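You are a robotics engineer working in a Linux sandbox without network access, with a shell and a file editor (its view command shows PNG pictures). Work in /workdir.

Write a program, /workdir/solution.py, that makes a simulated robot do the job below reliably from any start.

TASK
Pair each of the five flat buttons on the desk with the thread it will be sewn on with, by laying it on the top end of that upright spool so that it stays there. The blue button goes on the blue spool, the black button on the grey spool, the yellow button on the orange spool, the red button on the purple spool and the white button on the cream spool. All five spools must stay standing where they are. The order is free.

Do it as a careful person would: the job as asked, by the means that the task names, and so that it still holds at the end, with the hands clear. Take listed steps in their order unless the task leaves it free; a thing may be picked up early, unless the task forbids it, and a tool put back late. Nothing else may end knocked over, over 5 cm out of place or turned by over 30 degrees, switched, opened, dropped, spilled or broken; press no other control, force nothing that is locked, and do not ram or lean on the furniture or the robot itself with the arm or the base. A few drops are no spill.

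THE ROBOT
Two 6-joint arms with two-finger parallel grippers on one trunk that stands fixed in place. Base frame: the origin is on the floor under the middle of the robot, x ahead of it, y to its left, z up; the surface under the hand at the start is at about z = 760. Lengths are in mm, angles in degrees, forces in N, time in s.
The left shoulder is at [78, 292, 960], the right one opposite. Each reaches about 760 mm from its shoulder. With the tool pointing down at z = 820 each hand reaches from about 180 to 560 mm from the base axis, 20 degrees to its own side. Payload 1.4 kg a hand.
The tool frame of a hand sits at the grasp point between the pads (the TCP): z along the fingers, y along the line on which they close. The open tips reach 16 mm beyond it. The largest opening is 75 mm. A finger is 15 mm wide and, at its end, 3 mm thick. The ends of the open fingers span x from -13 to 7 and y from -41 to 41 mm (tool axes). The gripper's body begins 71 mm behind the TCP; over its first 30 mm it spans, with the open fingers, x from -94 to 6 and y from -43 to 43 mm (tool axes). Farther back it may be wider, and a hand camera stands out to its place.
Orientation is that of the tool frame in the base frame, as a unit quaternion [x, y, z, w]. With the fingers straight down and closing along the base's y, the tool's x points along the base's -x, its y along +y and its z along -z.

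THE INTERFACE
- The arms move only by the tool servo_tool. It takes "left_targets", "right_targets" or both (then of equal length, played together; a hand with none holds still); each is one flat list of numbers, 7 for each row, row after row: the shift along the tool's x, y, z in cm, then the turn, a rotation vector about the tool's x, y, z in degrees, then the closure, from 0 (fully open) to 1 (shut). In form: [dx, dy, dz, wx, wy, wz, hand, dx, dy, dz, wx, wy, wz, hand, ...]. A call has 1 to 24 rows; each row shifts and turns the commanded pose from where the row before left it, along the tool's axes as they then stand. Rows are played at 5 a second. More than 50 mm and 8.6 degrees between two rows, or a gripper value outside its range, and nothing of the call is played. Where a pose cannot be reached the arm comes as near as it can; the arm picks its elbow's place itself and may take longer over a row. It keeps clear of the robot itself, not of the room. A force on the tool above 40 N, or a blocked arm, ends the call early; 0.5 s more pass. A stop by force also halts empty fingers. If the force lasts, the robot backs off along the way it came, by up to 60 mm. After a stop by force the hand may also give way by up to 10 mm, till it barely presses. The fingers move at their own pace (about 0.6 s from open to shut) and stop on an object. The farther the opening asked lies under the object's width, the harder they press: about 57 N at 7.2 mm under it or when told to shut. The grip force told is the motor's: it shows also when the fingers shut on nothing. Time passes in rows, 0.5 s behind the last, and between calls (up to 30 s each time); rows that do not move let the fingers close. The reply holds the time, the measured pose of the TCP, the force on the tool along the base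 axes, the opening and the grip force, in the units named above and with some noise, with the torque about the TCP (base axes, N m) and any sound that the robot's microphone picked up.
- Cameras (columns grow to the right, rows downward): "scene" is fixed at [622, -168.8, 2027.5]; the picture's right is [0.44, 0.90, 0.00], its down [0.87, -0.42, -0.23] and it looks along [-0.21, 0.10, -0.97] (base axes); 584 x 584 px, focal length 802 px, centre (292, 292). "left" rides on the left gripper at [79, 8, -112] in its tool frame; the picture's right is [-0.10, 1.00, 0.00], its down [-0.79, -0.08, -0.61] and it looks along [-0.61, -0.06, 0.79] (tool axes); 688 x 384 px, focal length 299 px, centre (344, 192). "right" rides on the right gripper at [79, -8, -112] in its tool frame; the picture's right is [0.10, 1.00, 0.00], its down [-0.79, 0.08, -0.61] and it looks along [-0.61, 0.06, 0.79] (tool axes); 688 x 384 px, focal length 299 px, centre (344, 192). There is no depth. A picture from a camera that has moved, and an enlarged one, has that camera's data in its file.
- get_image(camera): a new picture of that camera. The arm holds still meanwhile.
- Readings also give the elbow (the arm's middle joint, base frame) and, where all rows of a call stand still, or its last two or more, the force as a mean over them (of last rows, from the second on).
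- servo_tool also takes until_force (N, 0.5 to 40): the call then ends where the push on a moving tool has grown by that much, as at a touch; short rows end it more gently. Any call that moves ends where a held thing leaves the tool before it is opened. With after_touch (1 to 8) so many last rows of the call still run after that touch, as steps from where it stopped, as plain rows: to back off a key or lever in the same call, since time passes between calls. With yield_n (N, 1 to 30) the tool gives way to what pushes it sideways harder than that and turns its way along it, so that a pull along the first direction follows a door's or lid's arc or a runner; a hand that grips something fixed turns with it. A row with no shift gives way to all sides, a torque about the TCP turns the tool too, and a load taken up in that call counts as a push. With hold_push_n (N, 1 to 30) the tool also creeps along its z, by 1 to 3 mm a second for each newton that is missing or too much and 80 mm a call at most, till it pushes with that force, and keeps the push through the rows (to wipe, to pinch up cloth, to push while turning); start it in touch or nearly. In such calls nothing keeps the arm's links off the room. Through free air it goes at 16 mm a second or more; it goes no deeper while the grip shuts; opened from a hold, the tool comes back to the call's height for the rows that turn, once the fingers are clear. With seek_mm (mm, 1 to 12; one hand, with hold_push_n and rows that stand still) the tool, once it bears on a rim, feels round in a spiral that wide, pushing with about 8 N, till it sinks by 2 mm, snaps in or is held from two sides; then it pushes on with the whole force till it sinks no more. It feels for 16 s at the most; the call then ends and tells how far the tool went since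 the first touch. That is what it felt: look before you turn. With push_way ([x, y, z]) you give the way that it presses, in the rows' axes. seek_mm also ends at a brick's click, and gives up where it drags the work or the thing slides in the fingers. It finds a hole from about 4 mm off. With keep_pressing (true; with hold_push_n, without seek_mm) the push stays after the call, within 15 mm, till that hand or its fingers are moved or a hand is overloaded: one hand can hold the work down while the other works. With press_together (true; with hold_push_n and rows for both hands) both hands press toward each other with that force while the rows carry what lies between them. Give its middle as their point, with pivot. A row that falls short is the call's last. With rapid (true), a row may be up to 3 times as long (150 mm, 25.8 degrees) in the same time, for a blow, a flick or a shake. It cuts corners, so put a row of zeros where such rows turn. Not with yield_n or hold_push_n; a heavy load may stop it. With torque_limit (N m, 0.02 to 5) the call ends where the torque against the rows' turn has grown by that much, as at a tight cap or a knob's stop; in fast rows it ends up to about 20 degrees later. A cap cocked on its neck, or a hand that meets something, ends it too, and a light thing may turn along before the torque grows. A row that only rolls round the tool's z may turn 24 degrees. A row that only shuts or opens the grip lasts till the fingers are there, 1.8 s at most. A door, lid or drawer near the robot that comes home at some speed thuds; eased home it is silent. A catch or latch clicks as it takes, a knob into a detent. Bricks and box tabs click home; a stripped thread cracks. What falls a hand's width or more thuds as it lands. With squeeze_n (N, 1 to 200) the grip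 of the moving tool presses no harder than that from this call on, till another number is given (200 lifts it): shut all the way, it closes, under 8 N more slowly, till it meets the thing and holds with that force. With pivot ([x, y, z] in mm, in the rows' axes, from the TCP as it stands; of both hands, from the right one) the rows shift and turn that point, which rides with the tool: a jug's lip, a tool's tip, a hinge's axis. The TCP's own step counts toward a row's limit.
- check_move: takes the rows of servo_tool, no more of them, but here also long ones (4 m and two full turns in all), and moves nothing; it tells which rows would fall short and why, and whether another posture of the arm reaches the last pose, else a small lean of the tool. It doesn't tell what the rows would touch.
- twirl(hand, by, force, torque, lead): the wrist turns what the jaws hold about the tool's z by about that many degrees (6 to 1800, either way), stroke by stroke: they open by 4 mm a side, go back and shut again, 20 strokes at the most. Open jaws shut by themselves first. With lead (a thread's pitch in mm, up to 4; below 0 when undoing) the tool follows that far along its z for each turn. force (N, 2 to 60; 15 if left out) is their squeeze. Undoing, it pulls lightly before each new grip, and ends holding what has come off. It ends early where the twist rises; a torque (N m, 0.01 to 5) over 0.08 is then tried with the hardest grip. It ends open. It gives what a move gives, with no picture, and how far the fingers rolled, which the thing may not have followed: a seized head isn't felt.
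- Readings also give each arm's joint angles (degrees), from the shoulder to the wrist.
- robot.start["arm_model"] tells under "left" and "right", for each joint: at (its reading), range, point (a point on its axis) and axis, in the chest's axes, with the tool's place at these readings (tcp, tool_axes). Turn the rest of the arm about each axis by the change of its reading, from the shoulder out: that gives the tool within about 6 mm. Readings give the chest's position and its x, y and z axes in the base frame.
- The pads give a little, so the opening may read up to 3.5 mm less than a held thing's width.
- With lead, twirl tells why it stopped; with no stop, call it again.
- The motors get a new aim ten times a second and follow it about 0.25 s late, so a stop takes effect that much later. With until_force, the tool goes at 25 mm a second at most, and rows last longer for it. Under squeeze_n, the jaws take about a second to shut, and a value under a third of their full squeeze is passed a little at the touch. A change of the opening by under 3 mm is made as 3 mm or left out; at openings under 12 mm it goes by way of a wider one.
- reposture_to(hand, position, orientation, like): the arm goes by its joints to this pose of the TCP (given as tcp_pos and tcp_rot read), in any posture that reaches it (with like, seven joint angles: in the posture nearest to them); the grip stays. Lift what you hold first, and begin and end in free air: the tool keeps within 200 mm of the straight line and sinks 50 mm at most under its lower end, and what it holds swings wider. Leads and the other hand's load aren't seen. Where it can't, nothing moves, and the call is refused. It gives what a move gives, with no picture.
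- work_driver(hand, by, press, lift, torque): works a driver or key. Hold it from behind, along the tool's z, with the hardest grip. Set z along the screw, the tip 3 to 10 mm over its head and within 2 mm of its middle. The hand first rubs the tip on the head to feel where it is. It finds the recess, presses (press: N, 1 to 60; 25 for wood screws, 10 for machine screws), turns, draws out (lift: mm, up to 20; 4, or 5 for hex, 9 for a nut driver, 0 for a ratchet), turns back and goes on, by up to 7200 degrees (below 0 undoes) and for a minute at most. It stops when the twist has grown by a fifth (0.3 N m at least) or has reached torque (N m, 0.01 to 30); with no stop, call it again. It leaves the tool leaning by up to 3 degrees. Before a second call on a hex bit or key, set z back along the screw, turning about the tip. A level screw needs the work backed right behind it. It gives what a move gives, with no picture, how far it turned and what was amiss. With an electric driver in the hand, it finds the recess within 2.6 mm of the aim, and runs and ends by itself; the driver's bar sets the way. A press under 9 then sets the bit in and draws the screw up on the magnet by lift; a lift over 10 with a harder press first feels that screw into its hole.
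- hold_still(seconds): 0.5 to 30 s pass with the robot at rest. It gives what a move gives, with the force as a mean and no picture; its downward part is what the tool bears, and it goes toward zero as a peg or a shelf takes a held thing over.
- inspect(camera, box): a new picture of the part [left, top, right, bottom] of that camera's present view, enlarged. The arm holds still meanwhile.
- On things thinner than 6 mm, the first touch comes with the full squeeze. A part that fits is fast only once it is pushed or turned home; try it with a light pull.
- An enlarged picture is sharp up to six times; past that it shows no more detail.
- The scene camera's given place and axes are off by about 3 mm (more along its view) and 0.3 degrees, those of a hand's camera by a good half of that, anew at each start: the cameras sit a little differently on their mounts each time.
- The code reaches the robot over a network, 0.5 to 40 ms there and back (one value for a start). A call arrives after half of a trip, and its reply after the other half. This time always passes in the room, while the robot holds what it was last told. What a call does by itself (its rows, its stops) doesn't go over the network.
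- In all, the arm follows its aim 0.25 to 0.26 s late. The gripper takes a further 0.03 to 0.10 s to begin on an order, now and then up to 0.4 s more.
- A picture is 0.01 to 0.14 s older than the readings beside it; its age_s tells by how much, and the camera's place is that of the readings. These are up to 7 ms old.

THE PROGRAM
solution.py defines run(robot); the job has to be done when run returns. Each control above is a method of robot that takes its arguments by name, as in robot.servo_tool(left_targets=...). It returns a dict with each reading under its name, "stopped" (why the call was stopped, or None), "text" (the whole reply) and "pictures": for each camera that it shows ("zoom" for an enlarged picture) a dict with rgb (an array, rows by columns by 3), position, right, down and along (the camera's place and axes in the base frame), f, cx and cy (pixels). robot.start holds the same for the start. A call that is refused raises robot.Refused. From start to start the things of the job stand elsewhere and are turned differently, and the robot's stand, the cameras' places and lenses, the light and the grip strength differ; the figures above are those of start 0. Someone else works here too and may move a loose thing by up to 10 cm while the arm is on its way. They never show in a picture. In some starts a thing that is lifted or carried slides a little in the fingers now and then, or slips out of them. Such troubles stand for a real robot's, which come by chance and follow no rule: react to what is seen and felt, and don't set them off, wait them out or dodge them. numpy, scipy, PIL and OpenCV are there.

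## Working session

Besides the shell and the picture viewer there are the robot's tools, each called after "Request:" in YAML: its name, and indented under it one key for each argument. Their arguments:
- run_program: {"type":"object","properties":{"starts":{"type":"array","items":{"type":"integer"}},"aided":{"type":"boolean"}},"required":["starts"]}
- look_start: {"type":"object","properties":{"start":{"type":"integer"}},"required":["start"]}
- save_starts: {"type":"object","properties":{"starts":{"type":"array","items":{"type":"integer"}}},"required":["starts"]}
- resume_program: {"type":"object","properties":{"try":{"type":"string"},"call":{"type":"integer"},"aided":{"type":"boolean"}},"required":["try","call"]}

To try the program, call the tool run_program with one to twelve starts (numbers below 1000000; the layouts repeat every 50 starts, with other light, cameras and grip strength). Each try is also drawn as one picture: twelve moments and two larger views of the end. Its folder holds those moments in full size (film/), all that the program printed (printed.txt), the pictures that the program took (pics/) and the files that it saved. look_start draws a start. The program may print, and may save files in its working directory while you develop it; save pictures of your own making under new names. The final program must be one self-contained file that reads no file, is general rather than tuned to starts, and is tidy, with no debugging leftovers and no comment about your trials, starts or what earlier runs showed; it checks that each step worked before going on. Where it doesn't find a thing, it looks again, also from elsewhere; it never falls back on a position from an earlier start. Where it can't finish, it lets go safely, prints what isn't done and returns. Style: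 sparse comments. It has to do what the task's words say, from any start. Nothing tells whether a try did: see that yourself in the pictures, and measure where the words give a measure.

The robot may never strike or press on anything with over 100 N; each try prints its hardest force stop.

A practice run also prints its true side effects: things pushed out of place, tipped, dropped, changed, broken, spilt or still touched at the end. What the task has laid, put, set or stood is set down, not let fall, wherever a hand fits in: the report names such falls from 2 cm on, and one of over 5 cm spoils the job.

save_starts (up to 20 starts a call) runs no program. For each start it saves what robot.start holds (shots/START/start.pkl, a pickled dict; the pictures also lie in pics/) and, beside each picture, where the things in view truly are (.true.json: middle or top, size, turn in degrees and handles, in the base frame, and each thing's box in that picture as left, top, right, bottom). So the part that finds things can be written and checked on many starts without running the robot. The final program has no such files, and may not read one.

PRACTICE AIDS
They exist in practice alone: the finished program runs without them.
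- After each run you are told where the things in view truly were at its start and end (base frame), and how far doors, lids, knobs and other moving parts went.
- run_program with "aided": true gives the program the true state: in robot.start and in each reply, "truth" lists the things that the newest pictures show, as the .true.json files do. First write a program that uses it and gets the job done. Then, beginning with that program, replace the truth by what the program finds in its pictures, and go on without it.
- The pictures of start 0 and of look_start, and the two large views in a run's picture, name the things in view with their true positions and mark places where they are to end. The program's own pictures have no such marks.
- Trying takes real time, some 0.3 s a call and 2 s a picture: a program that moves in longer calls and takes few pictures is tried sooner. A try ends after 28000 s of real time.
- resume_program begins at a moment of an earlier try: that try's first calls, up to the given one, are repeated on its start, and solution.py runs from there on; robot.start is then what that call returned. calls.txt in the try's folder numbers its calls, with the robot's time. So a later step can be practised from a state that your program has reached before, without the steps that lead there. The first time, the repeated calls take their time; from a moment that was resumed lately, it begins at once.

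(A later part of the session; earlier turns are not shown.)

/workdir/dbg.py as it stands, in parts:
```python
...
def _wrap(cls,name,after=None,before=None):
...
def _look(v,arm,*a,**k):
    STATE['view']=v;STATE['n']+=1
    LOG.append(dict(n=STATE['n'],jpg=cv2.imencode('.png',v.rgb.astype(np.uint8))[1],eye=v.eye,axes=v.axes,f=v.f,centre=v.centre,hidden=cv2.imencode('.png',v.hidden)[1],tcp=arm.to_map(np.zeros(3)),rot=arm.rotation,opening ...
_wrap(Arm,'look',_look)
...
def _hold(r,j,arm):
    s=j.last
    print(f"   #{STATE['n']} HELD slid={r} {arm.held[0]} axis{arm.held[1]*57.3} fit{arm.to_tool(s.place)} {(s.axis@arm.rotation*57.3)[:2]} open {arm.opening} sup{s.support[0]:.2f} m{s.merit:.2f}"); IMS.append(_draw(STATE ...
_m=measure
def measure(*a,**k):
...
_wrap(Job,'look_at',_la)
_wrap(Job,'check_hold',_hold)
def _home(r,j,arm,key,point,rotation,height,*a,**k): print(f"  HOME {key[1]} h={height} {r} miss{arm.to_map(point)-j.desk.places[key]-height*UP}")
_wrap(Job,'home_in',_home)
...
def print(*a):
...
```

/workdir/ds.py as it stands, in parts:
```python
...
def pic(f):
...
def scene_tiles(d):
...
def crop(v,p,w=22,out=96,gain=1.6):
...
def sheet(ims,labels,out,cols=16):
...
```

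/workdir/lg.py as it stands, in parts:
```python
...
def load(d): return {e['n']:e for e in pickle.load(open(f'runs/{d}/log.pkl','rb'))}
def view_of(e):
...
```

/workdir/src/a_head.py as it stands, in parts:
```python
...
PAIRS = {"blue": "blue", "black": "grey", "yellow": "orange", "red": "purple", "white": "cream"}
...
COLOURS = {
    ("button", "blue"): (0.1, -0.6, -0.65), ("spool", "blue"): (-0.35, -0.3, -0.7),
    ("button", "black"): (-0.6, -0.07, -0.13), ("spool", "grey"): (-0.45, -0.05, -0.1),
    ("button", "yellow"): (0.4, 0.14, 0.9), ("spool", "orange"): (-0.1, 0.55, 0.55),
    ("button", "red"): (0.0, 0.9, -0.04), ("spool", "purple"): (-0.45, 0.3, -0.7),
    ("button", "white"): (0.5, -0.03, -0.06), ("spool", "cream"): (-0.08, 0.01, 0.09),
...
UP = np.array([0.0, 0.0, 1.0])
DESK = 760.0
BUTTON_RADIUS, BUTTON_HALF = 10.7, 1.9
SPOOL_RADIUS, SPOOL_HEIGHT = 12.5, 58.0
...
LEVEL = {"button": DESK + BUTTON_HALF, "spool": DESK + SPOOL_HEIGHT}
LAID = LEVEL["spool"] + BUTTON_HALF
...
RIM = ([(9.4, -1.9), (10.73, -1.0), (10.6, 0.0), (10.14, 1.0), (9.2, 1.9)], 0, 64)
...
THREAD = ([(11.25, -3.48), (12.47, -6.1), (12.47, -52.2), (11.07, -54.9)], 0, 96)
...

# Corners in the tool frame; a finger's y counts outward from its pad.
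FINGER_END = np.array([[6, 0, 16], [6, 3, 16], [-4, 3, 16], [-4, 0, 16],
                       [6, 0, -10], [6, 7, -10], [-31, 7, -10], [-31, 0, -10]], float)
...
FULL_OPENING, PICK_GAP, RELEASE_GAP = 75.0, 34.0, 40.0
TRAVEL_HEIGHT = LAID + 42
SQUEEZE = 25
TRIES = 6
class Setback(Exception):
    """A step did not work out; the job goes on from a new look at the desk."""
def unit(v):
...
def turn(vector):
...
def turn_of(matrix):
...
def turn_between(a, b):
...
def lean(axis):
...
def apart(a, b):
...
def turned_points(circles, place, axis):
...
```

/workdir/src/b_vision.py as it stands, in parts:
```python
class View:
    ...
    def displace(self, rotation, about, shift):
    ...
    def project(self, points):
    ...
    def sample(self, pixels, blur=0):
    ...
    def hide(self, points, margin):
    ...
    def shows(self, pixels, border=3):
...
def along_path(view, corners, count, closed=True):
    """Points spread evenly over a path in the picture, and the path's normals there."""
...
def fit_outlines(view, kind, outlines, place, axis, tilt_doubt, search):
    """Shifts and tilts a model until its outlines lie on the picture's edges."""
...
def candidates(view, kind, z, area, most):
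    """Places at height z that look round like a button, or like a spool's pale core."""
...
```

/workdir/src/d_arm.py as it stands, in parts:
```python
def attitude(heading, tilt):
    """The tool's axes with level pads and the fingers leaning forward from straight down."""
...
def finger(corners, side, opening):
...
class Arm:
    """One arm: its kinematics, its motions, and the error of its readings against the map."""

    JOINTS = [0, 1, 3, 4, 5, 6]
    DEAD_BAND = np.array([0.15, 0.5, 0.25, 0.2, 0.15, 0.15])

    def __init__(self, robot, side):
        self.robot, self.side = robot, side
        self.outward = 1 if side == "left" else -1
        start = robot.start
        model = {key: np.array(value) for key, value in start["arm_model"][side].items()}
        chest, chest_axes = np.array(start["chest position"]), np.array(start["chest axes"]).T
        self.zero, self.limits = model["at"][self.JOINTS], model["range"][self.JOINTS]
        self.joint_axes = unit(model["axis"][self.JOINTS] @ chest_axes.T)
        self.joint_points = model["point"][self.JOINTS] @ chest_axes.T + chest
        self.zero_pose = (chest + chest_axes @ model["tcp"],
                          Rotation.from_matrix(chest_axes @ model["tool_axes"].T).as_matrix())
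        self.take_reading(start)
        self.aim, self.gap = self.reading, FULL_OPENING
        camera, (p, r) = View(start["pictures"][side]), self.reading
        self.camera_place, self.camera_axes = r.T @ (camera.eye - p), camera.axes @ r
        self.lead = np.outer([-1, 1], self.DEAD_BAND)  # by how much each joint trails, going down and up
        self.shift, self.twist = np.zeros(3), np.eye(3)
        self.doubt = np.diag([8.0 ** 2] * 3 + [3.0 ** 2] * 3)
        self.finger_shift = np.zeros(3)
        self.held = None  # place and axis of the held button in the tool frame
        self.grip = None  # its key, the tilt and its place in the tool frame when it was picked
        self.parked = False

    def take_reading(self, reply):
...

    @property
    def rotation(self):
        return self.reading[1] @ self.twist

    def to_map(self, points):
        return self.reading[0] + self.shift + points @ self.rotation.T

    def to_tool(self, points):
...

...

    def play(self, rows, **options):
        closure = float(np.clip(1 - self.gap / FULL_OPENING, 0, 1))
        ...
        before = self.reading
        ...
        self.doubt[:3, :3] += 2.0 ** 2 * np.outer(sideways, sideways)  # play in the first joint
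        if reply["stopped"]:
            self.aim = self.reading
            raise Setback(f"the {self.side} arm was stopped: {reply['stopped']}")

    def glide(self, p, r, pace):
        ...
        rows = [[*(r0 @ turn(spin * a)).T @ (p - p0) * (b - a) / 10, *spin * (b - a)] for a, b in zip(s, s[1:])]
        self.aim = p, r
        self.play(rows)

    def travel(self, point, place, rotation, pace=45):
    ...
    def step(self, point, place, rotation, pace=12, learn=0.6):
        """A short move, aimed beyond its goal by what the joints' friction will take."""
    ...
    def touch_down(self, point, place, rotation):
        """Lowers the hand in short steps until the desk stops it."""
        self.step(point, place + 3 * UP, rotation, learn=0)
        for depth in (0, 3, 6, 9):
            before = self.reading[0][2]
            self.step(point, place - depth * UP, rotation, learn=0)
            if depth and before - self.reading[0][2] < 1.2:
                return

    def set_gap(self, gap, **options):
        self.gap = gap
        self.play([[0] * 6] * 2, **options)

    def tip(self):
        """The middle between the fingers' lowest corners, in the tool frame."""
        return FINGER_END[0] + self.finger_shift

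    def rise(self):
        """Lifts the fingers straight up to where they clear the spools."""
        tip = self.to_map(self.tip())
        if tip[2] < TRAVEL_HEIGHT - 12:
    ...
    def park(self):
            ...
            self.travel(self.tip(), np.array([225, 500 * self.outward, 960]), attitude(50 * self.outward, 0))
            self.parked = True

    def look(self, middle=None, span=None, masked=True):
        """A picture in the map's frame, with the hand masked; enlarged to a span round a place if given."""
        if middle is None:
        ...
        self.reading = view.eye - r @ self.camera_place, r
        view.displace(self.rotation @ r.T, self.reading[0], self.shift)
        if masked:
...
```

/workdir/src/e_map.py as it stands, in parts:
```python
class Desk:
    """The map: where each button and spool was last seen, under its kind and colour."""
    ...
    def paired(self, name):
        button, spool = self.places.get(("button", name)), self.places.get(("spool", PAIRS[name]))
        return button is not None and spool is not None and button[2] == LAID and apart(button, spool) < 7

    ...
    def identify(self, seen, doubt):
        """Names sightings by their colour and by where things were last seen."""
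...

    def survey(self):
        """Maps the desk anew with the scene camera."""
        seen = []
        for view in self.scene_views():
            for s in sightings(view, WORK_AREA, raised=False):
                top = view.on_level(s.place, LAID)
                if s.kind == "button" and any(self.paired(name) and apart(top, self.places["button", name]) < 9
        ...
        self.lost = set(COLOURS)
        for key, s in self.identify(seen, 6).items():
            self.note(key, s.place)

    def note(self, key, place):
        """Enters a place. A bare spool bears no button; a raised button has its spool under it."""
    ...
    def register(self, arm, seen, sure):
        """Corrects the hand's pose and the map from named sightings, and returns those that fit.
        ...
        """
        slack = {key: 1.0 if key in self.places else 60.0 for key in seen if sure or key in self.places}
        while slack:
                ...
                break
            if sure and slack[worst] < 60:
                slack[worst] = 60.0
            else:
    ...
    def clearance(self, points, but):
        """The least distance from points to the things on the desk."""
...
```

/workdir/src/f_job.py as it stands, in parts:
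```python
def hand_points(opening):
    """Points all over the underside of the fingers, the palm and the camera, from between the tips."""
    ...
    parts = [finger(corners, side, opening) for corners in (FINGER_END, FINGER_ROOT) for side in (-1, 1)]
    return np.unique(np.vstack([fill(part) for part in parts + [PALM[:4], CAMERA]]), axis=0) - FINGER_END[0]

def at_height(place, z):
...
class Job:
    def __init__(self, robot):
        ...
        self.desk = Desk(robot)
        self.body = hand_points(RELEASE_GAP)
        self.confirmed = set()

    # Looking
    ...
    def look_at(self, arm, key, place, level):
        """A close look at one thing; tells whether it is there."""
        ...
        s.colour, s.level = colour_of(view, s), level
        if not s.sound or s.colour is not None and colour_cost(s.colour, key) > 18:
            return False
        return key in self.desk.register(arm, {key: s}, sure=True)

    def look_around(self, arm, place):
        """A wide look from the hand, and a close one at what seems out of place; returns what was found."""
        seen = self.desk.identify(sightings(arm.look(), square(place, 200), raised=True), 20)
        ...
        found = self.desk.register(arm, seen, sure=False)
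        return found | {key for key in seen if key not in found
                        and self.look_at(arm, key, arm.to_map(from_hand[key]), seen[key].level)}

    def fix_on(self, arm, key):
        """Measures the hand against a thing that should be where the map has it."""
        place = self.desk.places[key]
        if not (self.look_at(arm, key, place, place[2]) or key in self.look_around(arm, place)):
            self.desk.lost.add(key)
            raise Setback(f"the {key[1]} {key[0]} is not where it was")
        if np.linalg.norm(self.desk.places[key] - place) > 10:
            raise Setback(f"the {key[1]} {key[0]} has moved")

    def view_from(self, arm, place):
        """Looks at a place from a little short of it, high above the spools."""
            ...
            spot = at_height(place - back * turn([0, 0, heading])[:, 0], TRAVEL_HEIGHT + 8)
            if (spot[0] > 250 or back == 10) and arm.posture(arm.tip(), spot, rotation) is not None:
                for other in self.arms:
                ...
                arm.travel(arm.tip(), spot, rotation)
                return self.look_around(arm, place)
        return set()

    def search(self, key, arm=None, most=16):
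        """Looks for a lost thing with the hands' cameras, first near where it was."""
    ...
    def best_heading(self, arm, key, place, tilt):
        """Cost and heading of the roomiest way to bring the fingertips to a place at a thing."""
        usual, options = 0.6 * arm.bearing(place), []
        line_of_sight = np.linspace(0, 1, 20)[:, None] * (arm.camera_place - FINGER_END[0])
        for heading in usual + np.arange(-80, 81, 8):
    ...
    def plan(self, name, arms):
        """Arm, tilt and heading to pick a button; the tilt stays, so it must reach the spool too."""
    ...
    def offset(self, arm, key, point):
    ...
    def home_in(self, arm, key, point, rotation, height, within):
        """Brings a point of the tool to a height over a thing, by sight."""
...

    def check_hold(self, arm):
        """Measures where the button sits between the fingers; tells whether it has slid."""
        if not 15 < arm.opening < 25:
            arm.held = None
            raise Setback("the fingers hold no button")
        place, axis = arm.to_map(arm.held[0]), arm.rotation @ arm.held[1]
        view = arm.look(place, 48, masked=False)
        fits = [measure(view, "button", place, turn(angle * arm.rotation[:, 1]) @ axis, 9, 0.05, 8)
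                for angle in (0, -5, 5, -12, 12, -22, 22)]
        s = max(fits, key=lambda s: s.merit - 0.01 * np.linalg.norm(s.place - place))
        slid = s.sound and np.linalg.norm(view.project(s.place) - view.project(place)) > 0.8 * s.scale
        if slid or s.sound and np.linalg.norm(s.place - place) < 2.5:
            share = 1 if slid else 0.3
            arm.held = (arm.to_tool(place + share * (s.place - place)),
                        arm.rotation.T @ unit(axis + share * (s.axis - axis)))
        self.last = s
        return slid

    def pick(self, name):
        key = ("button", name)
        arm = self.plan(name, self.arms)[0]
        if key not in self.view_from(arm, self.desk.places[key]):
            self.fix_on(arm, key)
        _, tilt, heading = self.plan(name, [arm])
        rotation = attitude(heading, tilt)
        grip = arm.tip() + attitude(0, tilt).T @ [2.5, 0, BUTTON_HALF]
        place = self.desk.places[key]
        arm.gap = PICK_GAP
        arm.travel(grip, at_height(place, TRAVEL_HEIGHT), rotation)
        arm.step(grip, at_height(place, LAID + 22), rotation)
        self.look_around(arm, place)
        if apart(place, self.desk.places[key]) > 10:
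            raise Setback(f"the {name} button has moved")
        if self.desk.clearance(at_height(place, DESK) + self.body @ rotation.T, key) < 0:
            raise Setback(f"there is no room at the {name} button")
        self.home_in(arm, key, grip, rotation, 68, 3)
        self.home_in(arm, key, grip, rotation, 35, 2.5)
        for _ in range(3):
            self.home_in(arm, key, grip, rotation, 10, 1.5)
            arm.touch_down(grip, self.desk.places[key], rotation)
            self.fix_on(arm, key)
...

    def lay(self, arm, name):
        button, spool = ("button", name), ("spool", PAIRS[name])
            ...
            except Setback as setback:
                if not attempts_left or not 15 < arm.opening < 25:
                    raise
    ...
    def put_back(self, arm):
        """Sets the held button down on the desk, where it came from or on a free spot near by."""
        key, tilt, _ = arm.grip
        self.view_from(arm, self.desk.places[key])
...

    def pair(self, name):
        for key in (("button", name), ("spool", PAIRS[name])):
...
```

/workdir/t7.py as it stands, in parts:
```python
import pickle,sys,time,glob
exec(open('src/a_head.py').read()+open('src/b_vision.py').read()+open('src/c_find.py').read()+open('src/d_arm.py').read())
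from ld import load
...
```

View /workdir/v/a.png

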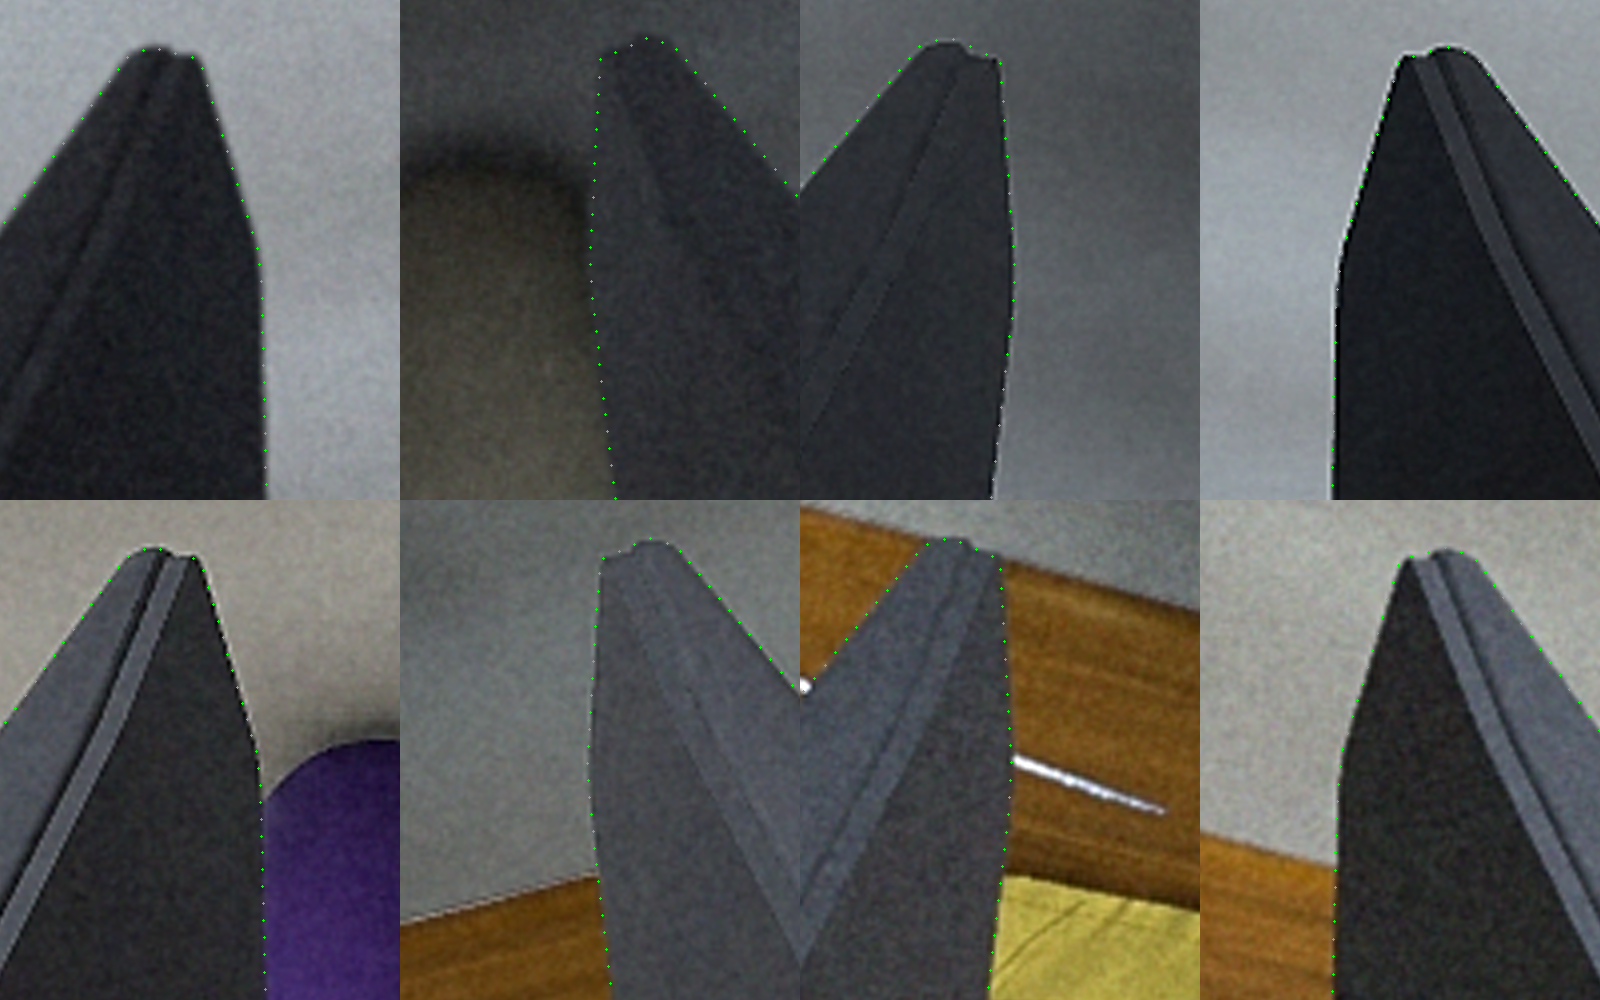

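```bash
cd /workdir && for d in 010_start0 010_start4 010_start16; do echo $d; grep "PLAN\|gap 0" runs/$d/log.txt | cut -c1-50 | head -18 | tr '\n' ';'; echo; done; python - <<'E'
import re
from ds import *
ims=[];lab=[]
for d in ('010_start0','010_start1','010_start4','010_start16'):
    L=load(d)
    for l in open(f'runs/{d}/log.txt'):
        m=re.match(r'\s+#(\d+) ok  (\w+) button \[(.*?)\].*sup\[(\d+)\].*m([\d.]+).*mv\[(.*?)\]',l)
        if m:
            n=int(m[1]); mv=np.array(m[6].split(),float)
            if L[n]['args'] and (np.linalg.norm(mv)>10 or int(m[4])<85):
                ims.append(crop(view_of(L[n]),np.array(m[3].split(),float),out=128)); lab.append(f'{n} {m[2][:3]} {m[4]} {m[5]} {np.linalg.norm(mv):.0f}')
sheet(ims,lab,'v/a.png',10)
E
```

```text
010_start0
PLAN blue right 12 -3 real 23;PLAN blue right 12 -3 real 27;  gap 0 -> 20.6 force 20.8 ;PLAN black right 12 9 real 93;PLAN black right 12 9 real 97;  gap 0 -> 20.6 force 21.7 ;PLAN yellow right 18 15 real 185;PLAN yellow right 18 15 real 189;  gap 0 -> 20.6 force 22.1 ;PLAN red left 24 -17 real 258;PLAN red left 24 -17 real 265;PLAN white left 12 -15 real 303;PLAN white left 12 -15 real 310;  gap 0 -> 20.6 force 20.9 ;PLAN red left 24 -19 real 423;PLAN red left 24 -19 real 431;  gap 0 -> 20.6 force 21.4 ;PLAN white left 12 -69 real 505;
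010_start4
PLAN blue right 30 -24 real 32;PLAN blue right 30 -33 real 35;  gap 0 -> 20.3 force 21.5 ;PLAN black right 18 22 real 141;PLAN black right 18 22 real 147;  gap 0 -> 20.9 force 21.0 ;PLAN yellow right 18 36 real 212;PLAN yellow right 18 36 real 219;  gap 0 -> 20.6 force 22.0 ;PLAN red right 42 0 real 298;PLAN white left 30 -27 real 336;PLAN white left 30 -27 real 342;  gap 0 -> 20.6 force 22.0 ;PLAN red right 36 0 real 522;PLAN blue right 12 84 real 588;PLAN blue right 6 84 real 596;  gap 0 -> 20.6 force 21.3 ;PLAN red right 42 0 real 766;
010_start16
PLAN blue right 12 1 real 22;PLAN blue right 12 1 real 27;PLAN black right 18 19 real 64;PLAN black right 18 19 real 67;  gap 0 -> 20.8 force 22.8 ;PLAN yellow left 30 -25 real 147;PLAN yellow left 30 -25 real 153;  gap 0 -> 20.5 force 22.1 ;PLAN red left 18 5 real 227;PLAN red left 18 5 real 231;  gap 0 -> 20.8 force 22.6 ;PLAN white left 36 36 real 298;PLAN white left 36 36 real 303;  gap 0 -> 20.5 force 22.3 ;PLAN blue right 12 -21 real 375;PLAN blue right 12 -21 real 379;  gap 0 -> 20.5 force 23.0 ;PLAN yellow left 24 -31 real 493;
```

View /workdir/v/a.png

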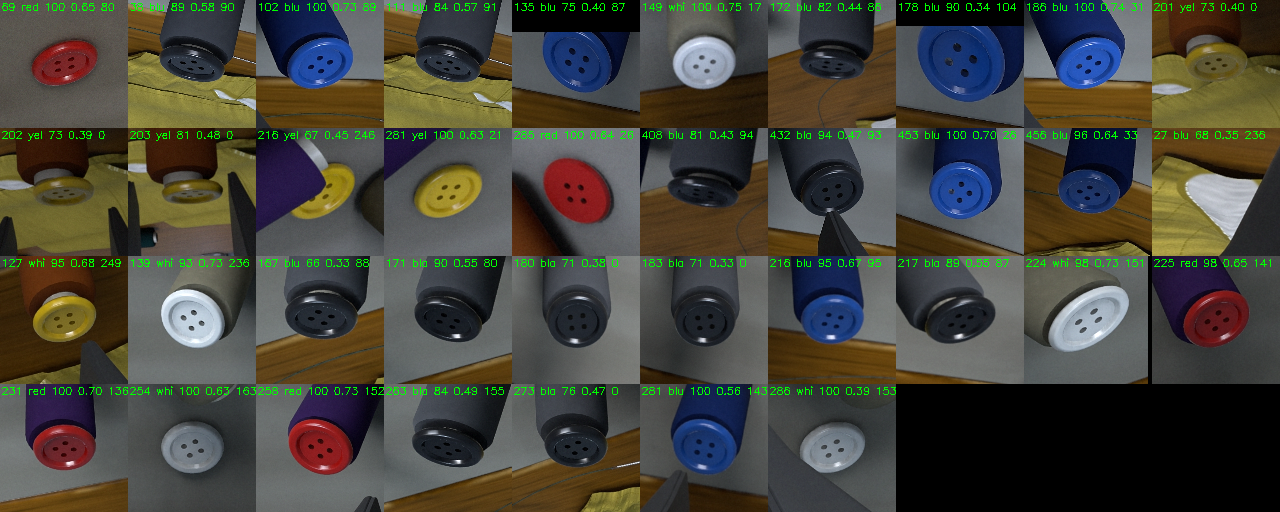

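```bash
cd /workdir && cp -r src src_010 && python - <<'E'
import re
def sub(f,a,b,n=1):
    s=open(f).read(); assert s.count(a)>=1,(f,a); 
    if n==1: assert s.count(a)==1,(f,a,s.count(a))
    open(f,'w').write(s.replace(a,b))
h='src/a_head.py'
sub(h,'''FINGER_END = np.array(''','''TIP = np.array([6.0, 0.0, 16.2])
FINGER_OUTLINE = np.array([[6, 7.43, -10], [6, 2.86, 15.58], [6, 1.98, 16.36], [5.29, 0, 16.15],
                           [-4.35, 0, 16.14], [-5.96, 0, 15.21], [-18.4, 0, 1.35]])
FINGER_END = np.array(''')
sub(h,'''# Corners in the tool frame; a finger's y counts outward from its pad.''','''# Corners in the tool frame; a finger's y counts outward from its pad. TIP lies between the lowest two.''')
open('src/c_find.py','w').write('''def colours_at(view, sighting, circles):
    pixels = view.project(turned_points(circles, sighting.place, sighting.axis))
    return view.sample(pixels[None])[0][view.shows(pixels)] + 4


def colour_of(view, sighting):
    """Brightness, redness and yellowness of a thing against the grey desk around it, or None if it is hidden."""
    def middling(colours, key, low, high):
        order = np.argsort(key)
        return colours[order[int(low * len(order)):int(high * len(order)) + 1]].mean(axis=0)

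    if sighting.kind == "button":
        own = colours_at(view, sighting, [(r, 1.3) for r in (6, 7, 8, 8.7, 9.4)])
        around = colours_at(view, sighting, [(r, -BUTTON_HALF) for r in (17, 22, 28)])
        share = (0.1, 0.45)  # glare only ever makes a button paler
    else:
        own = colours_at(view, sighting, [(r, -3.1) for r in (8.5, 9.3, 10)])
        around = colours_at(view, sighting, [(r, -SPOOL_HEIGHT) for r in (22, 30, 40)])
        share = (0.15, 0.55)
    if min(len(own), len(around)) < 20:
        return None
    grey = around[np.ptp(np.log(around), axis=1) < 0.4]
    grey = middling(grey, grey.sum(axis=1), 0.4, 0.8) if len(grey) > 30 else np.median(around.max(axis=1))
    r, g, b = np.log(middling(own, own.min(axis=1), *share) / grey)
    return np.array([max(r, g, b), r - g, g - b])


def colour_cost(colour, key):
    usual = np.array(COLOURS[key])
    return np.sum(((colour - usual) / np.r_[0.3, 0.07 + 0.33 * np.abs(usual[1:])]) ** 2)


def is_bare(view, spool):
    """A bare top shows the core as a white ring, paler than the thread round it and the bore in it."""
    ring, thread, bore = (colours_at(view, spool, c) for c in ([(6.1, 0)], [(9.3, -3.2)], [(2, 0), (3.5, 0)]))
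    if min(len(ring), len(thread), len(bore)) < 10:
        return False
    pale = np.median(ring.min(axis=1))
    return (pale > 1.4 * np.percentile(thread.min(axis=1), 40) and pale > 1.28 * np.percentile(bore.min(axis=1), 30)
            and np.ptp(np.log(np.median(ring, axis=0))) < 0.35)


def stands_on_spool(view, button):
    before = view.hidden.copy()
    view.hide(turned_points(RIM[0], button.place, button.axis), 0.8)
    spool = measure(view, "spool", button.place - BUTTON_HALF * UP, reach=5, depth=0.04)
    view.hidden = before
    return spool.sound


def sightings(view, area, raised):
    """Bare spools, buttons on spools (if raised) and buttons on the desk; a spool masks what lies behind it."""
    found = []
    for kind, z in [("spool", LEVEL["spool"])] + raised * [("button", LAID)] + [("button", LEVEL["button"])]:
        for guess in candidates(view, kind, z, area, 8):
            s = measure(view, kind, guess, depth=0.1)
            if not s.sound or s.visible[0] < 0.5 or s.scale < 0.75 or kind == "spool" and not is_bare(view, s):
                continue
            if raised and (abs(s.place[2] - z) > 25 or z == LAID and not stands_on_spool(view, s)):
                continue
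            s.colour, s.level = colour_of(view, s), z
            if s.colour is not None:
                found.append(s)
                if z > LEVEL["button"]:
                    view.hide(turned_points(THREAD[0] + RIM[0] * (z == LAID), s.place, s.axis), 0.5)
    return found


''')
a='src/d_arm.py'
sub(a,'''    DEAD_BAND = np.array([0.15, 0.5, 0.25, 0.2, 0.15, 0.15])
''','''    DEAD_BAND = np.array([0.15, 0.5, 0.25, 0.2, 0.15, 0.15])
    MOST_DOUBT = np.array([8.0] * 3 + [3.0] * 3)
''')
sub(a,'''        self.shift, self.twist = np.zeros(3), np.eye(3)
        self.doubt = np.diag([8.0 ** 2] * 3 + [3.0 ** 2] * 3)
        self.finger_shift = np.zeros(3)
        self.held = None  # place and axis of the held button in the tool frame
        self.grip = None  # its key, the tilt and its place in the tool frame when it was picked
        self.parked = False
''','''        self.forget_error()
        self.mount_shift = np.zeros(3)  # the camera's true place less its given one, in the tool frame
        self.held = None  # place and axis of the held button in the tool frame
        self.grip = None  # its key, and the tilt at which it was picked
        self.parked = self.calibrated = False

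    def forget_error(self):
        self.shift, self.twist, self.doubt = np.zeros(3), np.eye(3), np.diag(self.MOST_DOUBT ** 2)
''')
sub(a,'''    def to_map(self, points):''','''    @property
    def holding(self):
        return self.held is not None and self.opening > 2

    def to_map(self, points):''')
sub(a,'''    def play(self, rows, **options):''','''    def play(self, rows, aim, **options):''')
sub(a,'''        self.parked = False
        moved''','''        self.aim, self.parked = self.reading if reply["stopped"] else aim, False
        moved''')
sub(a,'''        if reply["stopped"]:
            self.aim = self.reading
''','''        cap = np.minimum(self.MOST_DOUBT / np.sqrt(np.diag(self.doubt)), 1)
        self.doubt *= np.outer(cap, cap)
        if reply["stopped"]:
''')
sub(a,'''        self.aim = p, r
        self.play(rows)''','''        self.play(rows, (p, r))''')
sub(a,'''        self.step(point, place + 3 * UP, rotation, learn=0)
        for depth in (0, 3, 6, 9):
            before = self.reading[0][2]
            self.step(point, place - depth * UP, rotation, learn=0)
            if depth and before - self.reading[0][2] < 1.2:
                return
''','''        self.step(point, place + 3 * UP, rotation, learn=0)
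        for depth in (0, 2.5, 5, 7.5, 10):
            before = self.reading[0][2]
            self.step(point, place - depth * UP, rotation, learn=0)
            if depth and before - self.reading[0][2] < 1 and (self.to_map(point) - place)[2] < 0.6 * depth - 0.5:
                return
''')
sub(a,'''self.play([[0] * 6] * 2, **options)''','''self.play([[0] * 6] * 2, self.aim, **options)''')
sub(a,'''    def tip(self):
        """The middle between the fingers' lowest corners, in the tool frame."""
        return FINGER_END[0] + self.finger_shift

''','')
sub(a,'self.tip()','TIP',0)
sub(a,' + self.finger_shift','',0)
sub(a,'view.displace(self.rotation @ r.T, self.reading[0], self.shift)','view.displace(self.rotation @ r.T, self.reading[0], self.shift + self.rotation @ self.mount_shift)')
s=open(a).read().rstrip('\n')+'''

    def calibrate(self):
        """Finds the camera's true place on the hand from the outlines of the open fingers."""
        def outlines(place, _):
            for side in (-1, 1):
                corners = place + finger(FINGER_OUTLINE, side, FULL_OPENING) @ self.rotation.T
                yield *along_path(view, corners, 90, closed=False), 0

        view = self.look(self.to_map(np.array([-2.0, 0, 9])), 64, masked=False)
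        guesses = [self.to_map(np.array([x, y, 0])) for x in (-2.5, 0, 2.5) for y in (-2, 0, 2)]
        s = max((fit_outlines(view, "hand", outlines, guess, UP, 0.01, 3) for guess in guesses), key=lambda s: s.merit)
        shift = self.to_tool(s.place)
        if s.support.min() > 0.7 and np.linalg.norm(shift) < 12:
            self.mount_shift, self.calibrated = -shift, True


'''
open(a,'w').write(s)
m='src/e_map.py'
sub(m,'apart(button, spool) < 7','apart(button, spool) < 10')
sub(m,'''        for key, s in self.identify(seen, 6).items():
            self.note(key, s.place)
''','''        for (kind, name), s in self.identify(seen, 6).items():
            if kind == "spool" or s.level == LAID or not self.paired(name):
                self.note((kind, name), s.place)
''')
sub(m,'''        slack = {key: 1.0 if key in self.places else 60.0 for key in seen if sure or key in self.places}''','''        anywhere = 300.0
        slack = {key: 1.0 if key in self.places else anywhere for key in seen if sure or key in self.places}''')
sub(m,'''            if sure and slack[worst] < 60:
                slack[worst] = 60.0''','''            if sure and slack[worst] < anywhere:
                slack[worst] = anywhere''')
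j='src/f_job.py'
sub(j,'arm.tip()','TIP',0)
sub(j,'axis=0) - FINGER_END[0]','axis=0) - TIP')
sub(j,'arm.camera_place - FINGER_END[0]','arm.camera_place - TIP')
sub(j,'self.body = hand_points(RELEASE_GAP)','self.body = np.vstack([hand_points(gap) for gap in (2 * BUTTON_RADIUS, RELEASE_GAP)])')
sub(j,'''        if not s.sound or s.colour is not None and colour_cost(s.colour, key) > 18:
            return False
        return key in self.desk.register(arm, {key: s}, sure=True)
''','''        if not s.sound:
            return False
        if key not in self.desk.places or np.linalg.norm(s.place - self.desk.places[key]) > 12:
            if s.support[0] < 0.75 or s.colour is None or colour_cost(s.colour, key) > 18:
                return False
        if key[0] == "spool" and s.visible[0] > 0.9 and not is_bare(view, s):
            return False
        return key in self.desk.register(arm, {key: s}, sure=True)
''')
sub(j,'''    def look_around(self, arm, place):
        """A wide look from the hand, and a close one at what seems out of place; returns what was found."""''','''    def look_around(self, arm, place, wanted=None):
        """A wide look from the hand, and a close one at what matters and seems out of place; returns what was found."""''')
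sub(j,'''        return found | {key for key in seen if key not in found
                        and self.look_at(arm, key, arm.to_map(from_hand[key]), seen[key].level)}
''','''        for key, s in seen.items():
            if key not in found and (key == wanted or key in self.desk.lost or s.level > LEVEL["button"]):
                if self.look_at(arm, key, arm.to_map(from_hand[key]), s.level):
                    found.add(key)
        return found
''')
sub(j,'key in self.look_around(arm, place)):','key in self.look_around(arm, place, key)):')
sub(j,'def view_from(self, arm, place):','def view_from(self, arm, place, wanted=None):')
sub(j,'''                return self.look_around(arm, place)
''','''                if not arm.calibrated and arm.gap == FULL_OPENING:
                    arm.calibrate()
                return self.look_around(arm, place, wanted)
''')
s=open(j).read()
i0=s.index('    def check_hold(self, arm):'); i1=s.index('    def lay(self, arm, name):')
s=s[:i0]+'''    def check_hold(self, arm):
        """Measures where the button sits between the fingers."""
        if not 18 < arm.opening < 23:
            raise Setback("the fingers do not hold the button by its rim")
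        place, axis = arm.to_map(arm.held[0]), arm.rotation @ arm.held[1]
        view = arm.look(place, 48, masked=False)
        fits = [measure(view, "button", place, turn(angle * arm.rotation[:, 1]) @ axis, 9, 0.05, 8)
                for angle in (0, -5, 5, -12, 12, -22, 22)]
        s = max(fits, key=lambda s: s.merit - 0.01 * np.linalg.norm(s.place - place))
        if s.sound:
            # The picture tells the direction well and the range poorly: keep the range unless the button has slid.
            ray = unit(s.place - view.eye)
            slid = 1.5 * max(np.linalg.norm(np.cross(ray, s.place - place)) - 0.8, 0)
            back = (ray * [1, 1, 5]) @ (place - s.place) / ((ray * [1, 1, 5]) @ ray)
            place = s.place + ray * (back - np.clip(back, -slid, slid))
            axis = s.axis if np.linalg.norm(turn_between(axis, s.axis)) > 8 else unit(2 * axis + s.axis)
            arm.held = arm.to_tool(place), arm.rotation.T @ axis
        self.last = s

    def expect(self, key, place):
        if np.linalg.norm(self.desk.places[key] - place) > 10:
            raise Setback(f"the {key[1]} {key[0]} has moved")

    def pick(self, name):
        key = ("button", name)
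        arm = self.plan(name, self.arms)[0]
        if key not in self.view_from(arm, self.desk.places[key], key):
            self.fix_on(arm, key)
        _, tilt, heading = self.plan(name, [arm])
        rotation = attitude(heading, tilt)
        # The middle of the strip of the leaning pads that is level with the button's rim.
        grip = TIP + attitude(0, tilt).T @ [0.5 + min(1.4 / np.tan(np.radians(2 * tilt)), 4), 0, BUTTON_HALF]
        place = at_height(self.desk.places[key], LEVEL["button"])
        self.expect(key, place)
        arm.gap = PICK_GAP
        arm.travel(grip, at_height(place, TRAVEL_HEIGHT), rotation)
        arm.step(grip, at_height(place, LAID + 22), rotation)
        self.look_around(arm, place, key)
        self.expect(key, place)
        if self.desk.clearance(at_height(place, DESK) + self.body @ rotation.T, key) < -1:
            raise Setback(f"there is no room at the {name} button")
        self.home_in(arm, key, grip, rotation, 68, 3)
        self.home_in(arm, key, grip, rotation, 35, 2.5)
        for attempt in range(4):
            self.home_in(arm, key, grip, rotation, 10, 1.5)
            arm.touch_down(grip, self.desk.places[key], rotation)
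            self.fix_on(arm, key)
            miss = turn([0, 0, heading]).T @ self.offset(arm, key, grip)
            if np.all(np.abs(miss) < np.array([1.8, 2.5, 2.5]) * (1 + 0.2 * attempt)):
                break
            arm.step(grip, arm.to_map(grip) + 10 * UP, rotation, learn=0)
        else:
            raise Setback(f"the fingers do not come down round the {name} button")
        arm.set_gap(0, squeeze_n=SQUEEZE)
        if not 19.5 < arm.opening < 22.5:
            raise Setback(f"the fingers have not shut on the {name} button")
        arm.held = arm.to_tool(at_height(self.desk.places[key], arm.to_map(grip)[2])), arm.rotation.T @ UP
        arm.grip = key, tilt
        self.check_hold(arm)
        arm.rise()
        self.check_hold(arm)
        return arm

    def level_attitude(self, arm, key):
        """An attitude in which the held button lies about level over a spool, and the fingertips clear the thread."""
        (place, axis), tilt = arm.held, arm.grip[1]
        pitch = np.degrees(np.arctan2(-axis[0], -axis[2]))
        level = pitch if abs(pitch - tilt) > 6 else tilt
        for tilt in np.clip(level + np.array([0, 5, -5, 10, -10]), -5, 45):
            heading = self.best_heading(arm, key, self.desk.places[key], tilt)[1]
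            if heading is not None:
                rotation = attitude(heading, tilt)
                if lean(rotation @ axis) < 12 and (rotation @ (place - TIP))[2] < BUTTON_HALF + 3:
                    return rotation
        raise Setback(f"the {arm.side} hand cannot bring the button level over the {key[1]} spool")

    def lower_onto(self, arm, key):
        """Brings the held button to just above a spool's top."""
        def underside():
            return arm.held[0] - BUTTON_HALF * arm.held[1]

        def check_level():
            self.check_hold(arm)
            if lean(rotation @ arm.held[1]) > 15:
                raise Setback("the button has turned in the fingers")

        self.search(key, arm, most=5)
        rotation = self.level_attitude(arm, key)
        arm.rise()
        place = self.desk.places[key]
        arm.travel(arm.held[0], at_height(place, TRAVEL_HEIGHT), rotation)
        self.look_around(arm, place, key)
        self.expect(key, place)
        check_level()
        self.home_in(arm, key, underside(), rotation, 24, 2)
        for _ in range(4):
            check_level()
            self.home_in(arm, key, underside(), rotation, 9, 1.3)
            for _ in range(6):
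                gap = self.offset(arm, key, underside())[2]
                if gap < 2:
                    break
                arm.step(underside(), self.desk.places[key] + max(gap - 3.5, 1) * UP, rotation)
            check_level()
            self.fix_on(arm, key)
            miss = self.offset(arm, key, underside())
            if np.linalg.norm(miss[:2]) < 2 and miss[2] < 3.2:
                return
            arm.step(TIP, arm.to_map(TIP) + 12 * UP, rotation, learn=0)
        raise Setback(f"the button does not come to rest over the {key[1]} spool")

'''+s[i1:]
open(j,'w').write(s)
sub(j,'''        if np.linalg.norm(self.desk.places[key] - place) > 10:
            raise Setback(f"the {key[1]} {key[0]} has moved")

    def view_from''','''        self.expect(key, place)

    def expect(self, key, place):
        if np.linalg.norm(self.desk.places[key] - place) > 10:
            raise Setback(f"the {key[1]} {key[0]} has moved")

    def view_from''')
sub(j,'''    def expect(self, key, place):
        if np.linalg.norm(self.desk.places[key] - place) > 10:
            raise Setback(f"the {key[1]} {key[0]} has moved")

    def pick''','''    def pick''')
sub(j,'if not attempts_left or not 15 < arm.opening < 25:','if not attempts_left or not arm.holding:')
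sub(j,'key, tilt, _ = arm.grip','key, tilt = arm.grip')
s=open(j).read()
i0=s.index('    def pair(self, name):')
s=s[:i0]+'''    def pair(self, name, again):
        button, spool = ("button", name), ("spool", PAIRS[name])
        if again:
            self.desk.lost.add(button)
        self.search(button)
        self.search(spool)
        if self.desk.paired(name):
            self.confirmed.add(name)
        else:
            self.confirmed.clear()
            self.lay(self.pick(name), name)

    def clear_hands(self):
        """Puts down what is held and parks the arms."""
        for arm in self.arms:
            for _ in range(3):
                try:
                    if arm.holding:
                        self.put_back(arm)
                    elif arm.gap < PICK_GAP:
                        arm.held = None
                        arm.set_gap(PICK_GAP)
                    arm.park()
                    break
                except self.setbacks as setback:
                    print(setback)

    def done(self, name):
        return self.desk.paired(name) and (name in self.confirmed or ("button", name) not in self.desk.lost)


def run(robot):
    job = Job(robot)
    tries = dict.fromkeys(PAIRS, 0)
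    while True:
        job.clear_hands()
        job.desk.survey()
        waiting = [name for name in PAIRS if not job.done(name) and tries[name] < TRIES]
        if not waiting:
            break
        name = min(waiting, key=lambda name: (job.desk.paired(name), tries[name]))
        tries[name] += 1
        try:
            job.pair(name, again=tries[name] > 1)
        except job.setbacks as setback:
            print(f"{name} button: {setback}")
    for name, spool in PAIRS.items():
        print(f"the {name} button {'lies' if job.done(name) else 'is NOT'} on the {spool} spool")


'''
open(j,'w').write(s)
sub(j,'''    def survey(self):
        for arm in self.arms:
            arm.park()
        self.desk.survey()

''','')
sub(j,'''        self.confirmed = set()
''','''        self.confirmed = set()  # laid buttons that a hand has seen since anything was last handled
        self.setbacks = Setback, robot.Refused
''')
sub(a,'''            self.parked = True
''','''            self.parked = True
            if np.linalg.norm(self.shift) > 20 or np.linalg.norm(turn_of(self.twist)) > 9:
                self.forget_error()
''')
d='dbg.py'
sub(d,',fs=arm.finger_shift','')
sub(d,'arm.tip()','TIP')
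sub(d,'''_wrap(Job,'check_hold',_hold)''','''_wrap(Job,'check_hold',_hold)
_wrap(Arm,'calibrate',lambda r,arm:print(f"  #{STATE['n']} CALIB {arm.side} {arm.calibrated} {arm.mount_shift}"))''')
sub(d,'HELD slid={r} {arm.held[0]}','HELD {arm.held[0]}')
E
sh mk.sh dbg.py; cat t9.py
```

```text
import pickle,time,glob
exec(''.join(open(f).read() for f in sorted(glob.glob('src/*.py'))))
class R: pass
worst=[]
for st in range(30):
    r=R(); r.start=pickle.load(open(f'shots/{st}/start.pkl','rb'))
    import json
    T=json.load(open(f'shots/{st}/pics/000_scene.true.json'))
    T=T if isinstance(T,list) else T['things']
    j=Job(r)
    B=sorted([t['centre'] if 'centre' in t else t['middle'] for t in T if t['name']=='button'],key=lambda c:c[1]);S=sorted([t['centre'] for t in T if t['name']=='thread spool' and t['centre'][2]>785],key=lambda c:c[1])
    if len(B)<5 or len(S)<5: print(st,'incomplete',len(B),len(S)); continue
    for n,b,s in zip(PAIRS,B,S):
        j.desk.places['button',n]=np.r_[b[:2],LEVEL['button']];j.desk.places['spool',PAIRS[n]]=np.r_[s[:2],LEVEL['spool']]
    t=time.time();o=[]
    for n in PAIRS:
        try:
            a,tilt,h=j.plan(n,j.arms); p=np.r_[j.desk.places['button',n][:2],DESK]
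            room=j.desk.clearance(p+(hand_points(34)-FINGER_END[0])@attitude(h,tilt).T,[('button',n)])
            o.append(f'{a.side[0]} {tilt} h{h:.0f} r{room:.0f}')
        except Setback as e: o.append('FAIL')
    print(st,' | '.join(o),round(time.time()-t,1))
```

```bash
cd /workdir && sed -i "s/(hand_points(34)-FINGER_END\[0\])@attitude(h,tilt).T,\[('button',n)\])/j.body@attitude(h,tilt).T,('button',n))/" t9.py && python t9.py
```

```text
Traceback (most recent call last):
  File "/workdir/t9.py", line 10, in <module>
    j=Job(r)
  File "<string>", line 785, in __init__
AttributeError: 'R' object has no attribute 'Refused'
```

```bash
cd /workdir && cat > t17.py <<'E'
from ds import *
class R: pass
for d,lo,hi in (('010_start4',0,9),('010_start1',0,7)):
    T=scene_tiles(d); r=R(); r.start=dict(pictures=dict(scene=pic(f'runs/{d}/pics/000_scene.png')))
    it=iter(T); r.inspect=lambda **k:dict(pictures=dict(zoom=pic(next(it))))
    desk=Desk(r); idf=desk.identify
    def ident(seen,doubt):
        o=idf(seen,doubt)
        print(d,' | '.join(f"{[k[1] for k in o if o[k] is s] or '--'}{s.kind[0]} {s.place[0]:.0f},{s.place[1]:.0f} m{s.merit:.2f} c{min(colour_cost(s.colour,k) for k in COLOURS if k[0]==s.kind):.0f}".replace("'",'') for s in seen))
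        return o
    desk.identify=ident
    for k in range(hi): desk.survey()
E
python t17.py
```

```text
010_start4 [purple]s 472,143 m0.74 c0 | [orange]s 495,-42 m0.72 c0 | [blue]s 474,-237 m0.70 c0 | [grey]s 464,-113 m0.69 c0 | [cream]s 463,221 m0.62 c0 | [black]b 405,-146 m0.81 c1 | [yellow]b 410,-73 m0.79 c0 | [white]b 430,267 m0.79 c0 | [red]b 398,113 m0.78 c0 | [blue]b 439,-216 m0.75 c0 | --b 695,-296 m0.36 c1
010_start4 [purple]s 472,143 m0.74 c0 | [orange]s 495,-42 m0.72 c0 | [grey]s 464,-113 m0.69 c0 | [cream]s 463,221 m0.63 c0 | [black]b 405,-146 m0.81 c1 | [yellow]b 410,-73 m0.80 c0 | [white]b 430,267 m0.79 c0 | [red]b 398,113 m0.78 c0 | [blue]b 473,-256 m0.66 c0 | --b 695,-296 m0.36 c1
010_start4 [purple]s 472,143 m0.74 c0 | [orange]s 495,-42 m0.72 c0 | [cream]s 463,221 m0.62 c0 | [yellow]b 410,-73 m0.80 c0 | [white]b 430,267 m0.79 c0 | [red]b 398,113 m0.78 c0 | [blue]b 473,-256 m0.66 c0 | [black]b 463,-123 m0.63 c1 | --b 695,-296 m0.36 c1
010_start4 [purple]s 472,143 m0.74 c0 | [cream]s 463,221 m0.63 c0 | [yellow]b 499,-49 m0.82 c1 | [white]b 430,267 m0.79 c0 | [red]b 398,113 m0.78 c0 | [blue]b 473,-256 m0.67 c0 | [black]b 463,-123 m0.63 c1 | --b 695,-296 m0.36 c1
010_start4 [purple]s 472,143 m0.73 c0 | [cream]s 463,221 m0.62 c0 | [yellow]b 499,-49 m0.82 c1 | [white]b 430,267 m0.79 c0 | [red]b 398,113 m0.78 c0 | [blue]b 473,-256 m0.67 c0 | [black]b 463,-123 m0.63 c1 | --b 695,-296 m0.38 c1
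010_start4 [purple]s 472,143 m0.74 c0 | [white]b 460,233 m0.82 c0 | [yellow]b 499,-49 m0.82 c1 | [red]b 398,113 m0.78 c0 | [blue]b 473,-256 m0.66 c0 | [black]b 463,-123 m0.63 c1 | --b 695,-296 m0.36 c1
010_start4 [purple]s 472,143 m0.74 c0 | [white]b 460,233 m0.82 c0 | [yellow]b 499,-49 m0.82 c1 | [red]b 398,113 m0.78 c0 | [blue]b 473,-256 m0.67 c0 | [black]b 463,-123 m0.63 c1 | --b 695,-296 m0.36 c1
010_start4 [purple]s 472,143 m0.73 c0 | [white]b 460,233 m0.82 c0 | [yellow]b 499,-49 m0.82 c1 | [red]b 398,113 m0.78 c0 | [blue]b 473,-256 m0.66 c0 | [black]b 463,-123 m0.63 c1 | --b 694,-296 m0.38 c1
010_start4 [purple]s 472,143 m0.74 c0 | [white]b 460,233 m0.82 c0 | [yellow]b 499,-49 m0.82 c1 | [red]b 398,113 m0.78 c0 | [blue]b 473,-256 m0.66 c0 | [black]b 463,-123 m0.63 c1 | --b 663,-262 m0.42 c0 | --b 694,-296 m0.37 c1
010_start1 [orange]s 589,-54 m0.69 c0 | [blue]s 562,-246 m0.69 c0 | [purple]s 540,102 m0.68 c0 | [grey]s 545,-157 m0.67 c0 | [cream]s 559,197 m0.57 c0 | [black]b 372,-183 m0.88 c3 | [yellow]b 468,-94 m0.82 c1 | [white]b 434,272 m0.80 c0 | [red]b 360,89 m0.72 c0 | [blue]b 522,-250 m0.71 c0
010_start1 [orange]s 589,-54 m0.69 c0 | [purple]s 540,102 m0.68 c0 | [grey]s 545,-157 m0.68 c0 | [cream]s 559,197 m0.57 c0 | [black]b 372,-183 m0.88 c3 | [yellow]b 468,-94 m0.82 c1 | [white]b 434,272 m0.80 c0 | [red]b 360,89 m0.71 c0 | [blue]b 557,-257 m0.68 c0
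010_start1 [orange]s 589,-54 m0.69 c0 | [purple]s 540,102 m0.68 c0 | [cream]s 559,197 m0.57 c0 | [yellow]b 468,-94 m0.82 c1 | [white]b 434,272 m0.80 c0 | [red]b 360,89 m0.71 c0 | [blue]b 557,-257 m0.68 c0 | [black]b 540,-161 m0.63 c1
010_start1 [orange]s 589,-54 m0.69 c0 | [purple]s 540,102 m0.68 c0 | [cream]s 559,197 m0.57 c0 | [yellow]b 473,-93 m0.82 c1 | [white]b 434,272 m0.80 c0 | [red]b 360,89 m0.71 c0 | [blue]b 557,-257 m0.68 c0 | [black]b 540,-161 m0.64 c1
010_start1 [orange]s 589,-54 m0.70 c0 | [cream]s 559,197 m0.57 c0 | [yellow]b 473,-93 m0.82 c1 | [white]b 434,272 m0.80 c0 | [blue]b 557,-257 m0.68 c0 | [red]b 536,114 m0.67 c1 | [black]b 540,-161 m0.63 c0
010_start1 [orange]s 589,-54 m0.69 c0 | [yellow]b 473,-93 m0.82 c1 | [white]b 558,215 m0.78 c0 | [blue]b 557,-257 m0.68 c0 | [red]b 536,114 m0.67 c1 | [black]b 540,-161 m0.63 c1
010_start1 [orange]s 589,-54 m0.69 c0 | [yellow]b 473,-93 m0.82 c1 | [white]b 558,215 m0.78 c0 | [blue]b 557,-257 m0.68 c0 | [red]b 536,114 m0.67 c1 | [black]b 540,-161 m0.63 c0
```

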